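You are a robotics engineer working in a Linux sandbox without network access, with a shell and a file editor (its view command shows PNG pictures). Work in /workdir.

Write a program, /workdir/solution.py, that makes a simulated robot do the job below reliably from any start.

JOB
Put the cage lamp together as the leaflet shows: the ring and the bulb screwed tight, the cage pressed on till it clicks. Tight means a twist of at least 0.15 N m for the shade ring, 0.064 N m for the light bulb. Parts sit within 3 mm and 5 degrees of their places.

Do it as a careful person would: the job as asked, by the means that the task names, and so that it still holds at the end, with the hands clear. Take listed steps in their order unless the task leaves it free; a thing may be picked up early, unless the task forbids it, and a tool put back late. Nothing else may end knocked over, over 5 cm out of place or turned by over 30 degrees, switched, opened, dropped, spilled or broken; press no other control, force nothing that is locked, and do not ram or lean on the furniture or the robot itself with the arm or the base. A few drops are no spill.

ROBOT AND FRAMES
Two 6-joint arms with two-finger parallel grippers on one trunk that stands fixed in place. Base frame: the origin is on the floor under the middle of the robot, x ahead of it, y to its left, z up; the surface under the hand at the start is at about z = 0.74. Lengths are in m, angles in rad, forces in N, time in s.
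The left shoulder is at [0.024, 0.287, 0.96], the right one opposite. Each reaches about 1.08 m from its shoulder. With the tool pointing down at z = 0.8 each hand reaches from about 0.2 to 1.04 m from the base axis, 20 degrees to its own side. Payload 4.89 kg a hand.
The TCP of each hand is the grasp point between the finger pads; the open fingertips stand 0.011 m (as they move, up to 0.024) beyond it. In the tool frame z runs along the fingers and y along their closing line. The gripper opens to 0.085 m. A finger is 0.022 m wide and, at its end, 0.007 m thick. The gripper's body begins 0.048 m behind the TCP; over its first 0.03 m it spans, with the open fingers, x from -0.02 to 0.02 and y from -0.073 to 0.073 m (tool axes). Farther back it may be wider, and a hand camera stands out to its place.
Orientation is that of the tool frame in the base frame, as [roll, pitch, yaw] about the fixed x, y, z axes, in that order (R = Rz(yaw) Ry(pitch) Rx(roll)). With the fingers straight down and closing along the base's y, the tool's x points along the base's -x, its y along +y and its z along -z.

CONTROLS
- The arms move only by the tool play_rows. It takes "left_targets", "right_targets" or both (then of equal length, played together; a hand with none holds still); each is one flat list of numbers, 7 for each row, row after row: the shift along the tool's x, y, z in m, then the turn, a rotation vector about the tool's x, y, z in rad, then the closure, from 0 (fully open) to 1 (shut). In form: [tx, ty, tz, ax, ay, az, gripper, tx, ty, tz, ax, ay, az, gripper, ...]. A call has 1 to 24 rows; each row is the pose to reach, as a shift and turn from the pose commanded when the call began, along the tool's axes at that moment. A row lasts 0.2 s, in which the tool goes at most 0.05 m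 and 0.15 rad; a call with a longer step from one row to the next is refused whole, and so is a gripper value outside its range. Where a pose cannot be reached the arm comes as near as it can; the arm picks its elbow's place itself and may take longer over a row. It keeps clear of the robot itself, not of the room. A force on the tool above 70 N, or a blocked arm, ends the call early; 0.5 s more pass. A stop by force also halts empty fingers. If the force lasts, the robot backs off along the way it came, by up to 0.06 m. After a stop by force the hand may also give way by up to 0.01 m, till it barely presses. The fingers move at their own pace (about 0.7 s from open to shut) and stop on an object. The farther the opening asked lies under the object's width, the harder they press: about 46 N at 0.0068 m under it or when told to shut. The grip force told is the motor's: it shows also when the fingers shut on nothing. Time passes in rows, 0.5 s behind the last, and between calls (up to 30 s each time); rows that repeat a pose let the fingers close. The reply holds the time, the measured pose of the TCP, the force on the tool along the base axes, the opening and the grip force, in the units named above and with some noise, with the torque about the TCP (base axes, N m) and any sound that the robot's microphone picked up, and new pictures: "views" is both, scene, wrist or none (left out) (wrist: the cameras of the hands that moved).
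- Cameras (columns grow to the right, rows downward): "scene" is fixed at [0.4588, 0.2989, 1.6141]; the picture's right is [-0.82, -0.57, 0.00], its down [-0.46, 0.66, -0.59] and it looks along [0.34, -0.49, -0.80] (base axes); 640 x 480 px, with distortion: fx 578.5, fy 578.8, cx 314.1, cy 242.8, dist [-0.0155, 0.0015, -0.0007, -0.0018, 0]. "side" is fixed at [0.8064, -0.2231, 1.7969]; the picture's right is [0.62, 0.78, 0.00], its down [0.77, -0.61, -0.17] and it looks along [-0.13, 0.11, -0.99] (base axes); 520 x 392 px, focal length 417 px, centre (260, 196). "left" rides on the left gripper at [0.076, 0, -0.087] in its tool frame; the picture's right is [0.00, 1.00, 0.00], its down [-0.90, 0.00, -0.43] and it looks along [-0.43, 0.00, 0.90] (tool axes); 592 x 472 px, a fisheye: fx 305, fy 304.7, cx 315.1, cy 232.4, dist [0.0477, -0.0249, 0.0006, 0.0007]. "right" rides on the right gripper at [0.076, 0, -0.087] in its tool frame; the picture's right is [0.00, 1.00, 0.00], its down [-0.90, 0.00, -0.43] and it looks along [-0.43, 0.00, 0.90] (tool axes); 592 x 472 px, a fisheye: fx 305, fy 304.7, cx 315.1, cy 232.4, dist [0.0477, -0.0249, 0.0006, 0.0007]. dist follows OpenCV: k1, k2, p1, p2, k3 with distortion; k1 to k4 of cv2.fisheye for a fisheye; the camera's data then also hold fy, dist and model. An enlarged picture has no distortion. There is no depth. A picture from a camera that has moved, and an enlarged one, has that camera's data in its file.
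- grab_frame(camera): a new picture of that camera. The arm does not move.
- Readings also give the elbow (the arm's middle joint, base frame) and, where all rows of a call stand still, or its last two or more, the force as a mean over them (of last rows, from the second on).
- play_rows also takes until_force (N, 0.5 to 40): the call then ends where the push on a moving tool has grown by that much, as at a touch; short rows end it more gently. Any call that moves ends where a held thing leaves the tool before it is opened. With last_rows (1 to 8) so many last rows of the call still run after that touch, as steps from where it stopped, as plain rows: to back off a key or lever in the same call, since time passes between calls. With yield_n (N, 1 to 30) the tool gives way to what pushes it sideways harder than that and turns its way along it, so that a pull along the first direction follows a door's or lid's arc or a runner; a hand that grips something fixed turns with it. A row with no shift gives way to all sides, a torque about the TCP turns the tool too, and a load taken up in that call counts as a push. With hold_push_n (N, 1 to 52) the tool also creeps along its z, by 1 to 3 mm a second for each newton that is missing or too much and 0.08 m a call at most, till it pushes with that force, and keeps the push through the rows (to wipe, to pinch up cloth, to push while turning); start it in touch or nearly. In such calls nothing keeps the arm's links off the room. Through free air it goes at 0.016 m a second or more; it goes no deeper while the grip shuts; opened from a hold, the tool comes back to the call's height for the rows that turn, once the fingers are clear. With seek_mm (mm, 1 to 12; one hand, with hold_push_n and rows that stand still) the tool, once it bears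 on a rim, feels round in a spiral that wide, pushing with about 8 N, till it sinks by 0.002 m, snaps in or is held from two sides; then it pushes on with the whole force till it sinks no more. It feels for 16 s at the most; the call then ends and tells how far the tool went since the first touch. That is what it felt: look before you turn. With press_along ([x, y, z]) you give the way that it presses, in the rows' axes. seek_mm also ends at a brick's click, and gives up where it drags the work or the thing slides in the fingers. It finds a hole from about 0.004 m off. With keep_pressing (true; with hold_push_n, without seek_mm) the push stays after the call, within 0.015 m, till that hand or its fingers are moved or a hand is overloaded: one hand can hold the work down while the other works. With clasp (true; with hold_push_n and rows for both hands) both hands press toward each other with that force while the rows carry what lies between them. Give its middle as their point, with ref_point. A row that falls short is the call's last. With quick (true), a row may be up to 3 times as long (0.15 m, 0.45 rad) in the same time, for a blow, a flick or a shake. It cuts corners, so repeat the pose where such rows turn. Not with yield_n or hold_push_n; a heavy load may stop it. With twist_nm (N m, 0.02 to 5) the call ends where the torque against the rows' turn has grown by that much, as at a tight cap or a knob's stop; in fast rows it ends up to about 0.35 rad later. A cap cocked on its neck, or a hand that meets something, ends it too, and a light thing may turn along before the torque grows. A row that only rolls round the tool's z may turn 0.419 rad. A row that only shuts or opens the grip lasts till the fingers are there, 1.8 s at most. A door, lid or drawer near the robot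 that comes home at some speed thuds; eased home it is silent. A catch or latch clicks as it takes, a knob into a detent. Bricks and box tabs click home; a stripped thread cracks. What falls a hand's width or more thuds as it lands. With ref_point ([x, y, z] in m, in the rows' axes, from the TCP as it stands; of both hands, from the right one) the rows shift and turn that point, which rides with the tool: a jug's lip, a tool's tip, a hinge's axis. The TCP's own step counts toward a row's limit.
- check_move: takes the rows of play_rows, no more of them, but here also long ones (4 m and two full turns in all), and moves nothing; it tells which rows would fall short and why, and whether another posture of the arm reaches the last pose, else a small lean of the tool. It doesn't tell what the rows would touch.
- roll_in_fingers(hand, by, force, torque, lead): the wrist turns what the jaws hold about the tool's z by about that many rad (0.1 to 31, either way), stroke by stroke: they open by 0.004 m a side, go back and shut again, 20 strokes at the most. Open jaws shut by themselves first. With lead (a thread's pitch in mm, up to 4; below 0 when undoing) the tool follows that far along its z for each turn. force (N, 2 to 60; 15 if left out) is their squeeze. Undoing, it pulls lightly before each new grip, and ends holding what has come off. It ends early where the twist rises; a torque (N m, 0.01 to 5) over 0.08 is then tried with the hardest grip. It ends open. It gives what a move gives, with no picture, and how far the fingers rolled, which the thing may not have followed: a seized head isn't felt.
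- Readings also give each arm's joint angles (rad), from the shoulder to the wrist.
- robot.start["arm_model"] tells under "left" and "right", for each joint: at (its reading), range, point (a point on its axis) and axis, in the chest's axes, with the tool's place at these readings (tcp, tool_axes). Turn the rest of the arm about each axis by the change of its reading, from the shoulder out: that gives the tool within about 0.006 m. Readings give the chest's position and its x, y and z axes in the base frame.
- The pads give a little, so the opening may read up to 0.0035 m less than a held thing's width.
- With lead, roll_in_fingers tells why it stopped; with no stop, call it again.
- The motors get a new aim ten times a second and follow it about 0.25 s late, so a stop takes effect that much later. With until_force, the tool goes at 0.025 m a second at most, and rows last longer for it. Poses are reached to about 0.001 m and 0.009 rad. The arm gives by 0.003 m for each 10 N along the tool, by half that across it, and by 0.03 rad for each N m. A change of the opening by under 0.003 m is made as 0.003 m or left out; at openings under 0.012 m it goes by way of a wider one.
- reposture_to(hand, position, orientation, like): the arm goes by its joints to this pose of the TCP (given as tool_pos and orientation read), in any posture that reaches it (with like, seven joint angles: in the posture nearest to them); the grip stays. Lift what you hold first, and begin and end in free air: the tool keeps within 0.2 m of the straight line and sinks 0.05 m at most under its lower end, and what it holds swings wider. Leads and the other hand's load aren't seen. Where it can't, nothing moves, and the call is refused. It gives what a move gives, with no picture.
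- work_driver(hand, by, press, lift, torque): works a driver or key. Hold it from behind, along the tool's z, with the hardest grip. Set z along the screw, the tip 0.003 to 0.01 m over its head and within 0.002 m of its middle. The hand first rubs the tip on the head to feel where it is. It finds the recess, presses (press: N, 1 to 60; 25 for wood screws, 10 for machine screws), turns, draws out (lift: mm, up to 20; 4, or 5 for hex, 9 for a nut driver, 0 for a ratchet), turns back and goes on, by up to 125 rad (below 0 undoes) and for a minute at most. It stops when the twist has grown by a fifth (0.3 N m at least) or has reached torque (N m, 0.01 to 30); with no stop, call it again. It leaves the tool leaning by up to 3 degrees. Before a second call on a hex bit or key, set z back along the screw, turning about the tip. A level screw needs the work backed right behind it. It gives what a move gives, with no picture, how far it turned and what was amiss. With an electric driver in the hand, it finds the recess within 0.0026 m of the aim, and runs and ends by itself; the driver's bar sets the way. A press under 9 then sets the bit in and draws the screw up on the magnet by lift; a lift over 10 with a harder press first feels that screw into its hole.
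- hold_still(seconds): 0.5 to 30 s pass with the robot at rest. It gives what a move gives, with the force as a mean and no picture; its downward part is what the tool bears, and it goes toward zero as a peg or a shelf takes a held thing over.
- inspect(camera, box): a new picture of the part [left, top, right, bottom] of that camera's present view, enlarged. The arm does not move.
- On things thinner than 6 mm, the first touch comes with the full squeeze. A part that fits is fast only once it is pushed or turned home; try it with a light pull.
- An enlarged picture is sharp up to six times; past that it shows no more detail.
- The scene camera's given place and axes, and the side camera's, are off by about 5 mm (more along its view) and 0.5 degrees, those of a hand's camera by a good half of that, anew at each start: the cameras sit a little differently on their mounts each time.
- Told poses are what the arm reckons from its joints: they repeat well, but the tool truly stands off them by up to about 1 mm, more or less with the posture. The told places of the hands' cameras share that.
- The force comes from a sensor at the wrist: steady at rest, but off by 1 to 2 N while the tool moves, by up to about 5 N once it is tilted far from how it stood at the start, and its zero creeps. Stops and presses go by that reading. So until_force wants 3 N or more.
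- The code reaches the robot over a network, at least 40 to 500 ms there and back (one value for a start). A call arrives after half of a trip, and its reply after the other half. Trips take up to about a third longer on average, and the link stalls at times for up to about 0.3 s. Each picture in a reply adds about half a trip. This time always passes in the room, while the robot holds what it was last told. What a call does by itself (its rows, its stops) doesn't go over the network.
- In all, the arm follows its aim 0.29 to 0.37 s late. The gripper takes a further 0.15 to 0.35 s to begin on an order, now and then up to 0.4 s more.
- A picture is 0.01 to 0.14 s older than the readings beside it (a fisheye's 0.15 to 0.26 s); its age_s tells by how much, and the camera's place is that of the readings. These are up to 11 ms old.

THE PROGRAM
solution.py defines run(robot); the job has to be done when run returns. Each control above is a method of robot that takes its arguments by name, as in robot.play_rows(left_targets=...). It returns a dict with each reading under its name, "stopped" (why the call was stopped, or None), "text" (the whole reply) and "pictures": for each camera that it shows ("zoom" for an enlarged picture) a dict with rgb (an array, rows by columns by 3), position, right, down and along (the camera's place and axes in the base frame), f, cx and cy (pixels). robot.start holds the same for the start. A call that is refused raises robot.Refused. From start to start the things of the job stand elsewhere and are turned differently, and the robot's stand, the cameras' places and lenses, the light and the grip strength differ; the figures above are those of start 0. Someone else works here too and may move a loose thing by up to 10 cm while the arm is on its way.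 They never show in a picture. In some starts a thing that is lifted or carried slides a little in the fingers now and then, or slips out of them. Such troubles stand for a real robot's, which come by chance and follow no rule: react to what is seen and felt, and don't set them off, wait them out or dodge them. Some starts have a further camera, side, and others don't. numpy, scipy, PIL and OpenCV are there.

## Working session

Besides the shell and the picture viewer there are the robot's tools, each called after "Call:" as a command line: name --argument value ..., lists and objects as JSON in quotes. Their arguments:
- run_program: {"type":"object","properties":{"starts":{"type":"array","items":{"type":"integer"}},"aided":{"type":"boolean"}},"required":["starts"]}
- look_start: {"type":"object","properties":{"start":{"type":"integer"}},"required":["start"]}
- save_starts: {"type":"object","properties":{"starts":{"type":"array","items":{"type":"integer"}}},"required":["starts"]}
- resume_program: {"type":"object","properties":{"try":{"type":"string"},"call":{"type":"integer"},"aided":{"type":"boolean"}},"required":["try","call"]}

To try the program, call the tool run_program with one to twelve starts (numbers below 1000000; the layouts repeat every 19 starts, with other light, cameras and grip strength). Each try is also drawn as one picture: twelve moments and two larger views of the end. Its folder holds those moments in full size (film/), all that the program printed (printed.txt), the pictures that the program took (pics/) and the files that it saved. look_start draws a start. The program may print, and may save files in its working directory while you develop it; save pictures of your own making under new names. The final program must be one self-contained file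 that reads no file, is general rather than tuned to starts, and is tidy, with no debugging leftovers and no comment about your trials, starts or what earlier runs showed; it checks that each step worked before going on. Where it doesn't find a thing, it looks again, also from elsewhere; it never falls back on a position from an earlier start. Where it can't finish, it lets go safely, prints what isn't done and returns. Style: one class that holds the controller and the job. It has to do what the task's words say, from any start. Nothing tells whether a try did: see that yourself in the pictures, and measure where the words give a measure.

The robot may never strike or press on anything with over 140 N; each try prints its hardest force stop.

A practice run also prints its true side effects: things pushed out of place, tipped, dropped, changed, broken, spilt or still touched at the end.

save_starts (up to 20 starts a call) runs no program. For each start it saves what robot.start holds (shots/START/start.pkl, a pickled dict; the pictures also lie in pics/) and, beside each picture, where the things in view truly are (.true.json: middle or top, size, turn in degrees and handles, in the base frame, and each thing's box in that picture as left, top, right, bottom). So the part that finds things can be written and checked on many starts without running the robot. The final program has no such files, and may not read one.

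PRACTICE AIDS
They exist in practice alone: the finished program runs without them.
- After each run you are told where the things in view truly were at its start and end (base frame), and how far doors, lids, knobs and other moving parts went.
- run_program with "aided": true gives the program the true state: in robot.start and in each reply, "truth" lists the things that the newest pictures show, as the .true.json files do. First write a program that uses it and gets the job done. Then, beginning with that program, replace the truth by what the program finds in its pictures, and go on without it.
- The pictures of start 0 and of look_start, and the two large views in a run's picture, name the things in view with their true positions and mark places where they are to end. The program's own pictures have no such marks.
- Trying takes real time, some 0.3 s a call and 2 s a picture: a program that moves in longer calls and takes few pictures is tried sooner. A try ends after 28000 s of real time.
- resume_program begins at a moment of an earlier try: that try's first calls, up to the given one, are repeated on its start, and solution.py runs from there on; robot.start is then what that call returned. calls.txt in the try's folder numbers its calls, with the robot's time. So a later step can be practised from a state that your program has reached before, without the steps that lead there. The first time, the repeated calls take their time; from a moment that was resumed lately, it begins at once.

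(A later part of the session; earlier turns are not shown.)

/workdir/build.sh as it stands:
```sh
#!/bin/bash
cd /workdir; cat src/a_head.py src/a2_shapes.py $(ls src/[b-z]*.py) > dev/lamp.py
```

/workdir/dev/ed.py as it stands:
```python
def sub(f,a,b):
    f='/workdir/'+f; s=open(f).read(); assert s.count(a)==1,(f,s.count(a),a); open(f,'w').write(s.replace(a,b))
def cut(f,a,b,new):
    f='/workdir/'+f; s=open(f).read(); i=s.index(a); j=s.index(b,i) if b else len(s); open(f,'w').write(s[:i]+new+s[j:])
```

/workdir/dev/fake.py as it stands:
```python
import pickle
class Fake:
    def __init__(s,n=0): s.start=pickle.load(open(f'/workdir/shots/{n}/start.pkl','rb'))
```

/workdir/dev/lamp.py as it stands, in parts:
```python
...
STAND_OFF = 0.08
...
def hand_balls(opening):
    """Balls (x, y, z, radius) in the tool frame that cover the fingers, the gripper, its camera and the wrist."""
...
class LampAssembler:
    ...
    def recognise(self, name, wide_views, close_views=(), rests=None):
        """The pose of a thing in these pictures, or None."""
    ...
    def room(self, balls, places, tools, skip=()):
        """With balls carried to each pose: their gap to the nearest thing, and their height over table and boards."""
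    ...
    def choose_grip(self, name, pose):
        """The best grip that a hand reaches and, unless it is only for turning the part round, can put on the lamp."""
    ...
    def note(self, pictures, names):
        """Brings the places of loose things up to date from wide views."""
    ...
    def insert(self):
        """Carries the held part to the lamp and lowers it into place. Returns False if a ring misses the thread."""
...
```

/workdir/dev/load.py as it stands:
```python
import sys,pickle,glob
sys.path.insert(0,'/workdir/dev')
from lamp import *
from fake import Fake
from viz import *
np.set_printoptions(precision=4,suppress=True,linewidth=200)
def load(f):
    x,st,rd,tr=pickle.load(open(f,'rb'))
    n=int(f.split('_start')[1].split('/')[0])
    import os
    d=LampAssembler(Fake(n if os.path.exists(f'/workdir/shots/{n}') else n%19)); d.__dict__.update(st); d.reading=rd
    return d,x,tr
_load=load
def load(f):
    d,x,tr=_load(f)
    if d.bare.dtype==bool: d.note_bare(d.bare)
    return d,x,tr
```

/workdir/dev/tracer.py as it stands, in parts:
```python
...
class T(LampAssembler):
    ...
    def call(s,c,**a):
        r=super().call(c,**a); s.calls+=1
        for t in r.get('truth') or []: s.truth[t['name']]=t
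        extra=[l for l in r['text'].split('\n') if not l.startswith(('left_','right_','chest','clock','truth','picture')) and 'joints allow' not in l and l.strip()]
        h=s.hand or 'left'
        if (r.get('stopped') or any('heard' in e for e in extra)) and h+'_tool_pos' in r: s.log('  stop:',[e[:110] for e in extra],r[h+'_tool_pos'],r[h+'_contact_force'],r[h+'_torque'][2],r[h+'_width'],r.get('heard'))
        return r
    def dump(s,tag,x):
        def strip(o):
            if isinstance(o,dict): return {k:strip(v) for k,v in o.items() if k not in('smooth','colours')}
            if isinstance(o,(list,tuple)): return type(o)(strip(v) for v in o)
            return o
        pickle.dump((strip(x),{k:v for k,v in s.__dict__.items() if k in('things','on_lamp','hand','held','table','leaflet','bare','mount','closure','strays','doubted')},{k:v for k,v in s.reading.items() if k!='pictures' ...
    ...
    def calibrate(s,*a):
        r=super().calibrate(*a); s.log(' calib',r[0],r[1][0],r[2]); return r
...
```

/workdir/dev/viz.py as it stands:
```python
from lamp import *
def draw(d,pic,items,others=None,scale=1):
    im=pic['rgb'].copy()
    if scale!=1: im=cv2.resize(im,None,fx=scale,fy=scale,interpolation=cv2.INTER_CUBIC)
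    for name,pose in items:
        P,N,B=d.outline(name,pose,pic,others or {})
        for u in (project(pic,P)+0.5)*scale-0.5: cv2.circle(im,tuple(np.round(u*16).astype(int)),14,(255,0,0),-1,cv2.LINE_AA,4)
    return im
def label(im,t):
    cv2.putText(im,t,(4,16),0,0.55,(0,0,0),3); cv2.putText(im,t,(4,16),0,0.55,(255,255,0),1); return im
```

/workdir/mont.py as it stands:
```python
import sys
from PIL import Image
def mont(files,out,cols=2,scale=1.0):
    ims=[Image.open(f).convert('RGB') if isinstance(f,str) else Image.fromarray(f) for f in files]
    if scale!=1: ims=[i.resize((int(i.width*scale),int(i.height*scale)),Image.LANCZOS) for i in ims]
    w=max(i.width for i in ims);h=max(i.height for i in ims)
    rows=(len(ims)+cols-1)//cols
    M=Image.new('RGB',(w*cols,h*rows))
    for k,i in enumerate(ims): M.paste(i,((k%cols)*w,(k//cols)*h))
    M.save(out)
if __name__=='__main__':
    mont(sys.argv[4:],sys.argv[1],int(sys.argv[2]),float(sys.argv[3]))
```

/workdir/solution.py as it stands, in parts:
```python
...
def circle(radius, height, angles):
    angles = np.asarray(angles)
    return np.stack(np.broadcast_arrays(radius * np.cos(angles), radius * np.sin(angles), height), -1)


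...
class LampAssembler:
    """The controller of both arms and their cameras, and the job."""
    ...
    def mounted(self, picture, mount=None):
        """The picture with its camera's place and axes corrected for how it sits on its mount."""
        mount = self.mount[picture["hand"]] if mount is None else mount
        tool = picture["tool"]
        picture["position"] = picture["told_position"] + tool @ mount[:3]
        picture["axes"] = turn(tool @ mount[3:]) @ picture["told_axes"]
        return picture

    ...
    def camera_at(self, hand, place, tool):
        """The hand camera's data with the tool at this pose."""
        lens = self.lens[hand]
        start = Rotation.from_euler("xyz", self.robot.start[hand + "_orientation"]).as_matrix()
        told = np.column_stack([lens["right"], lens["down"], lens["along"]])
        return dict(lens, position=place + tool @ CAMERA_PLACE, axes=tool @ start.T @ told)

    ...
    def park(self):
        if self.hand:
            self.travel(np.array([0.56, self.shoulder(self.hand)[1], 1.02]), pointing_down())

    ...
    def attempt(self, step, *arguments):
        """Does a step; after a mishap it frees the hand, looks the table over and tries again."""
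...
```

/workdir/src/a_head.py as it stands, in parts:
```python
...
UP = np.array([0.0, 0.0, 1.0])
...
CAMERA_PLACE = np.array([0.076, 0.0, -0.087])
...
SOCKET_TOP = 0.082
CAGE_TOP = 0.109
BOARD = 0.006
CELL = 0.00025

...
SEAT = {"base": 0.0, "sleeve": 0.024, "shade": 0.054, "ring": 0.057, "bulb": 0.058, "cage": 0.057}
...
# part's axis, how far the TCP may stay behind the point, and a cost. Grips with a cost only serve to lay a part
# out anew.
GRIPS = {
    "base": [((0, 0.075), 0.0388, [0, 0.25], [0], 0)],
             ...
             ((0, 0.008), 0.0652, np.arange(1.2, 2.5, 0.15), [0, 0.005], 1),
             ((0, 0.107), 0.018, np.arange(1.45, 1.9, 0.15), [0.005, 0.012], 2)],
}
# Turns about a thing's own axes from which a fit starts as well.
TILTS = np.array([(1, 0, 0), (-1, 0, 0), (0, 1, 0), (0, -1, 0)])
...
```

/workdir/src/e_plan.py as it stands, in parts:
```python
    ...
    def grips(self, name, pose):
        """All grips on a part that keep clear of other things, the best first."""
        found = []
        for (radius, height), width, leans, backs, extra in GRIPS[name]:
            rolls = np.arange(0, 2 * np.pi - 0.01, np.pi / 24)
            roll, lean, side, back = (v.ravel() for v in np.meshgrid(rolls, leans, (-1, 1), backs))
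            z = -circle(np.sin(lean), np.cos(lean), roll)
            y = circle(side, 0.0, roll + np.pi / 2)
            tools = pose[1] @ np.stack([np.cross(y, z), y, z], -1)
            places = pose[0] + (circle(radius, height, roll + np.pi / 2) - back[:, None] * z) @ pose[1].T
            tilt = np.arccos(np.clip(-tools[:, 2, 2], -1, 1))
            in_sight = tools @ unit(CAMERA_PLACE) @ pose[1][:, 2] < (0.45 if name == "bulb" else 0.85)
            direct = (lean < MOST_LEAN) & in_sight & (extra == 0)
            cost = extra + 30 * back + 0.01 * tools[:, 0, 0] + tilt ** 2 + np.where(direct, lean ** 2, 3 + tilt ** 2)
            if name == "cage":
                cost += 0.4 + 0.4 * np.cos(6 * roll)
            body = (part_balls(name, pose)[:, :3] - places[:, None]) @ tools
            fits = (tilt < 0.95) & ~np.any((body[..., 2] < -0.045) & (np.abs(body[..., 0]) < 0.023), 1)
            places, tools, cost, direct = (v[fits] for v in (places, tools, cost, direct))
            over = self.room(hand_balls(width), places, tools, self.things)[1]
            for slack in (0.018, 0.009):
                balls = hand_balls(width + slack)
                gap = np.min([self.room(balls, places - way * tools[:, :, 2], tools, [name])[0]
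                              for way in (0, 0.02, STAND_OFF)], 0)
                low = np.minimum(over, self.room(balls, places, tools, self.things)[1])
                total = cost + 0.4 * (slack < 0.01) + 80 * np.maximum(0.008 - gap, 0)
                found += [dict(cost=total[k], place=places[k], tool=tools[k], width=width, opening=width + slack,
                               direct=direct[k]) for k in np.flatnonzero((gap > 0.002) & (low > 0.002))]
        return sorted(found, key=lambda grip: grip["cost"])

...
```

View /workdir/runs/031_start1906/film.png

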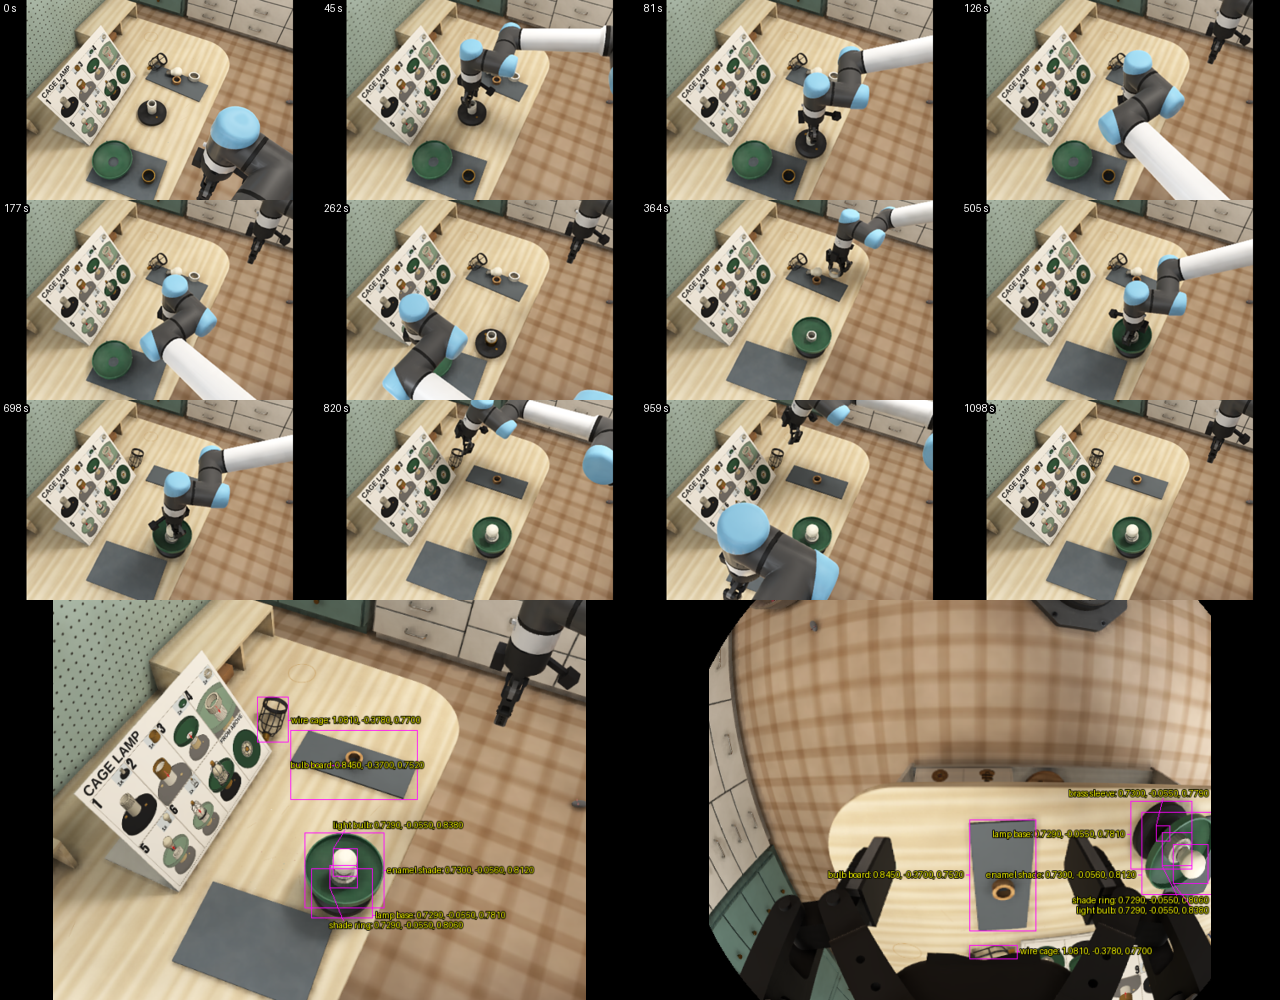

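```bash
cd /workdir && P=runs/031_start1906/pics && python mont.py v/a.png 3 0.75 $P/297_right.png $P/304_zoom.png $P/306_zoom.png $P/313_zoom.png $P/404_right.png $P/432_right.png; grep -h "grip bulb" -A5 runs/0{19,21}_start{6,25,44}/trace.txt 2>/dev/null | cut -c1-220
```

```text
 459.2 #218      grip bulb ('right', 'cost 1.31', 'direct', True, 'w', 0.046, 0.064, 'z', array([ 0.56,  0.4 , -0.72]), 'x', array([0.77, 0.07, 0.64]), 'lean 0.60') 0.4s
 475.8 #223      refit bulb 0.64 d [-1.   0.  -1.1] 1.1 err [-1.4  0.4 -1.3] tilt 75.5/78
 479.2 #225      refit bulb 0.65 d [ 0.1 -0.1 -1.1] 0.6 err [-1.1  0.2 -2.1] tilt 75.0/78
 490.3 #230      hold 0.0456 [1.3, 0.9, 4.0]
 492.4 #232      refit bulb 0.56 d [0.4 0.6 0.8] 0.5 err [-0.6  0.7 -2.1] tilt 74.3/77
 492.4 #232    insert
```

View /workdir/v/a.png

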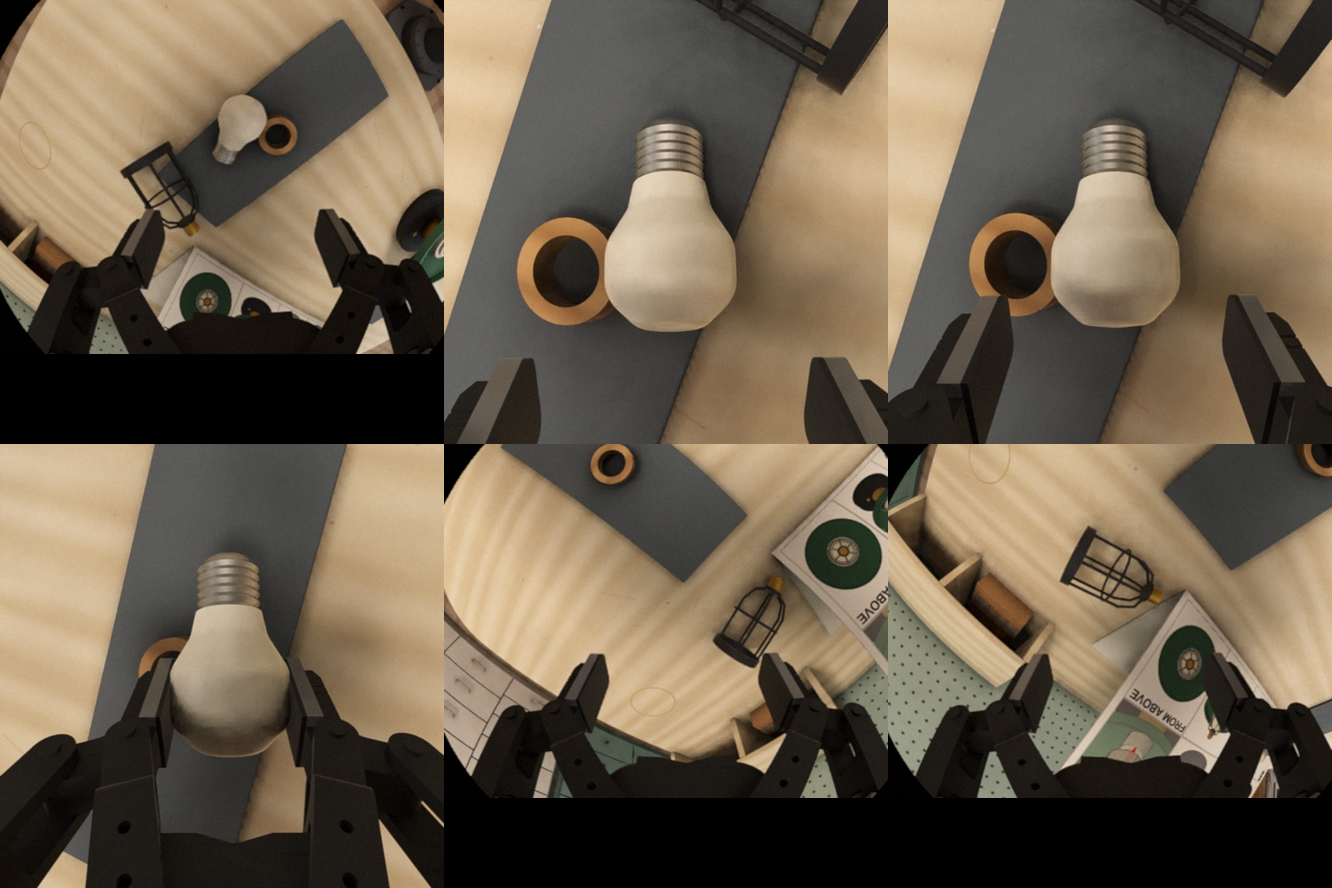

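```bash
cd /workdir && cat > /tmp/h.py <<'EOF'
import sys,glob; sys.path.insert(0,'/workdir/dev')
from load import *
def one(f):
    try: d,(name,a,k),tr=load(f)
    except Exception as e: return None
    if len(a)<2 or name not in d.things: return None
    p=d.recognise(name,*a,**k)
    if p is None: return None
    d.things[name]=p; d.note(a[0],[o for o in ('holder',) if o in d.things])
    g=d.choose_grip(name,p)
    if g is None: return f[5:],None
    gs=[1000*d.room(hand_balls(w),g['place'],g['tool'],[name])[0] for w in (g['opening'],g['width'])]
    return f[5:],'cost %.2f direct %d w %.3f open %.1f closed %.1f'%(g['cost'],g['direct'],g['width'],*gs),min(gs)
if __name__=='__main__':
    from multiprocessing import Pool
    fs=[f for r in('019','021','027') for f in sorted(glob.glob(f'runs/{r}_*/*rec_*.pkl')) if f.endswith(('bulb.pkl','ring.pkl','cage.pkl'))]
    r=[x for x in Pool(4).map(one,fs) if x]
    print(len(r),'cases')
    for x in r:
        if x[1] is None or x[2]<8: print(*x[:2])
EOF
OMP_NUM_THREADS=1 OPENBLAS_NUM_THREADS=1 timeout 570 python /tmp/h.py
```

```text
103 cases
019_start14/0416_rec_bulb.pkl cost 1.35 direct 1 w 0.046 open 8.3 closed 2.3
019_start16/0424_rec_bulb.pkl cost 1.17 direct 1 w 0.046 open 7.7 closed 3.8
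019_start24/0410_rec_bulb.pkl cost 3.50 direct 0 w 0.046 open 8.3 closed 2.4
019_start24/0458_rec_bulb.pkl cost 3.52 direct 0 w 0.046 open 9.8 closed 3.8
019_start25/0459_rec_bulb.pkl cost 1.46 direct 1 w 0.046 open 6.3 closed -0.5
019_start27/0861_rec_bulb.pkl cost 3.51 direct 0 w 0.046 open 6.8 closed 11.5
019_start29/0707_rec_cage.pkl cost 5.42 direct 0 w 0.065 open 2.3 closed 8.3
021_start14/0429_rec_bulb.pkl cost 1.34 direct 1 w 0.046 open 8.8 closed 2.5
021_start38/0545_rec_bulb.pkl cost 1.26 direct 1 w 0.046 open 7.8 closed 6.5
```

```bash
cd /workdir && cat > /tmp/e.py <<'EOF'
from ed import *
E='src/e_plan.py'
cut(E,"            over = self.room(hand_balls(width)","                total = cost",'''            shut = self.room(hand_balls(width), places, tools, [name])
            for slack in (0.018, 0.009):
                balls = hand_balls(width + slack)
                gap, low = np.min([shut] + [self.room(balls, places - way * tools[:, :, 2], tools, [name])
                                            for way in (0, 0.02, STAND_OFF)], 0)
''')
EOF
PYTHONPATH=dev python /tmp/e.py && ./build.sh && sed -n '/def grips/,/return sorted/p' src/e_plan.py | tail -14 && OMP_NUM_THREADS=1 OPENBLAS_NUM_THREADS=1 timeout 570 python /tmp/h.py
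```

```text
            if name == "cage":
                cost += 0.4 + 0.4 * np.cos(6 * roll)
            body = (part_balls(name, pose)[:, :3] - places[:, None]) @ tools
            fits = (tilt < 0.95) & ~np.any((body[..., 2] < -0.045) & (np.abs(body[..., 0]) < 0.023), 1)
            places, tools, cost, direct = (v[fits] for v in (places, tools, cost, direct))
            shut = self.room(hand_balls(width), places, tools, [name])
            for slack in (0.018, 0.009):
                balls = hand_balls(width + slack)
                gap, low = np.min([shut] + [self.room(balls, places - way * tools[:, :, 2], tools, [name])
                                            for way in (0, 0.02, STAND_OFF)], 0)
                total = cost + 0.4 * (slack < 0.01) + 80 * np.maximum(0.008 - gap, 0)
                found += [dict(cost=total[k], place=places[k], tool=tools[k], width=width, opening=width + slack,
                               direct=direct[k]) for k in np.flatnonzero((gap > 0.002) & (low > 0.002))]
        return sorted(found, key=lambda grip: grip["cost"])
103 cases
019_start14/0416_rec_bulb.pkl cost 1.81 direct 1 w 0.046 open 8.3 closed 2.3
019_start24/0410_rec_bulb.pkl cost 3.90 direct 0 w 0.046 open 9.5 closed 3.7
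019_start24/0458_rec_bulb.pkl cost 3.80 direct 0 w 0.046 open 11.0 closed 4.9
019_start25/0459_rec_bulb.pkl cost 3.78 direct 0 w 0.046 open 13.0 closed 6.2
019_start27/0861_rec_bulb.pkl cost 3.51 direct 0 w 0.046 open 6.8 closed 11.5
019_start29/0707_rec_cage.pkl cost 5.42 direct 0 w 0.065 open 2.3 closed 8.3
021_start14/0429_rec_bulb.pkl cost 1.76 direct 1 w 0.046 open 9.3 closed 3.0
021_start38/0545_rec_bulb.pkl cost 1.35 direct 1 w 0.046 open 7.3 closed 6.2
```

Call:
save_starts --starts '[1906]'

```text
shots/1906: start.pkl, pics/000_scene.true.json, pics/000_right.true.json, pics/000_left.true.json, pics/000_side.true.json
```

```bash
cd /workdir && cat > /tmp/e.py <<'EOF'
from ed import *
E='src/e_plan.py'; H='src/a_head.py'
sub(H,"""[0.005, 0.012], 2)],
}
""","""[0.005, 0.012], 2),
             ((0, 0.0046), FOOT_RING, [np.pi / 2], [0.0446], 4)],
}
""")
sub(H,"CAGE_TOP = 0.109\n","CAGE_TOP = 0.109\nFOOT_RING = 0.0093\n")
sub(H,"# out anew.\n","# out anew. The cage's last grip pinches its foot ring between two wires, and closes along its axis.\n")
sub(E,"            y = circle(side, 0.0, roll + np.pi / 2)\n","            y = side[:, None] * UP if width == FOOT_RING else circle(side, 0.0, roll + np.pi / 2)\n")
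sub(E,"""            fits = (tilt < 0.95) & ~np.any((body[..., 2] < -0.045) & (np.abs(body[..., 0]) < 0.023), 1)
""","""            fits = (tilt < 1.2) & (np.cos(6 * roll) < -0.9) if width == FOOT_RING else tilt < 0.95
            fits &= ~np.any((body[..., 2] < -0.045) & (np.abs(body[..., 0]) < 0.023), 1)
""")
EOF
PYTHONPATH=dev python /tmp/e.py && ./build.sh && python - <<'EOF'
import sys,json,pickle; sys.path.insert(0,'dev')
from load import *
from PIL import Image
d=LampAssembler(Fake(1906)); out={}
for hand,ns in (('right','043 045 048 051 053 056 058'),('left','064 066 069 071 074 076 079')):
    cam=d.camera_at(hand,np.zeros(3),np.eye(3))['axes']; pics=[]
    for n in ns.split():
        j=json.load(open(f'runs/031_start1906/pics/{n}_zoom.json')); ax=np.column_stack([j['right'],j['down'],j['along']]); tool=ax@cam.T
        pics.append(d.mounted(dict(j,hand=hand,rgb=np.array(Image.open(f'runs/031_start1906/pics/{n}_zoom.png').convert('RGB')),told_position=np.array(j['position']),told_axes=ax,tool=tool,place=np.array(j['position'])-tool@CAMERA_PLACE,opening=0.085)))
    m,b,miss=d.calibrate(hand,pics,(np.array([0.729,-0.055,0.74]),np.eye(3))); print(hand,m,b[0],miss); out[hand]=m
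pickle.dump(out,open('dev/mount1906.pkl','wb'))
EOF
cat > dev/resumer.py <<'EOF'
import sys
sys.path.insert(0,'/workdir/dev')
from tracer import *
class Proxy:
    def __init__(s,robot,n): s.robot=robot; s.start=pickle.load(open(f'/workdir/shots/{n}/start.pkl','rb'))
    def __getattr__(s,k): return getattr(s.robot,k)
def run(robot):
    d=T(Proxy(robot,1906)); d.mount=pickle.load(open('/workdir/dev/mount1906.pkl','rb'))
    d.call('hold_still',seconds=0.5); d.on_lamp={k:v for k,v in SEAT.items() if k!='cage'}
    print(d.attempt(d.press_cage)); d.park()
EOF
cp dev/resumer.py solution.py; tail -4 runs/031_start1906/calls.txt
```

```text
right [-0.0009 -0.0018  0.0012  0.0002  0.0065  0.0004] [ 0.7303 -0.0541  0.7388] 0.00040398705587206155
left [-0.0022 -0.0003  0.0024  0.0028  0.0008 -0.0001] [ 0.7305 -0.0539  0.7405] 0.0002963484790449683
481 1085.9 s inspect
482 1090.8 s play_rows
483 1092.9 s play_rows
484 1097.3 s play_rows
```

```bash
cd /workdir && ls && ls dev src && cat solution.py && ls runs | tail -5 && wc -l dev/lamp.py
```

```text
build.sh
dev
last.sh
mont.py
pics
runs
shots
solution.py
src
start0
summ.py
v
dev:
__pycache__
core0.py
data.py
driver.py
dropper.py
ed.py
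fake.py
io_.py
lamp.py
lib.py
load.py
mount1906.pkl
mounts.pkl
poses.pkl
resumer.py
rimmap.py
slider.py
solution_v1.py
solution_v2.py
tr.sh
tracer.py
viz.py

src:
a2_shapes.py
a_head.py
b_motion.py
c_fit.py
d_find.py
e_plan.py
f_look.py
g_job.py
import sys
sys.path.insert(0,'/workdir/dev')
from tracer import *
class Proxy:
    def __init__(s,robot,n): s.robot=robot; s.start=pickle.load(open(f'/workdir/shots/{n}/start.pkl','rb'))
    def __getattr__(s,k): return getattr(s.robot,k)
def run(robot):
    d=T(Proxy(robot,1906)); d.mount=pickle.load(open('/workdir/dev/mount1906.pkl','rb'))
    d.call('hold_still',seconds=0.5); d.on_lamp={k:v for k,v in SEAT.items() if k!='cage'}
    print(d.attempt(d.press_cage)); d.park()
031_start1907
031_start1908
031_start1909
031_start1910
031_start1911
1495 dev/lamp.py
```

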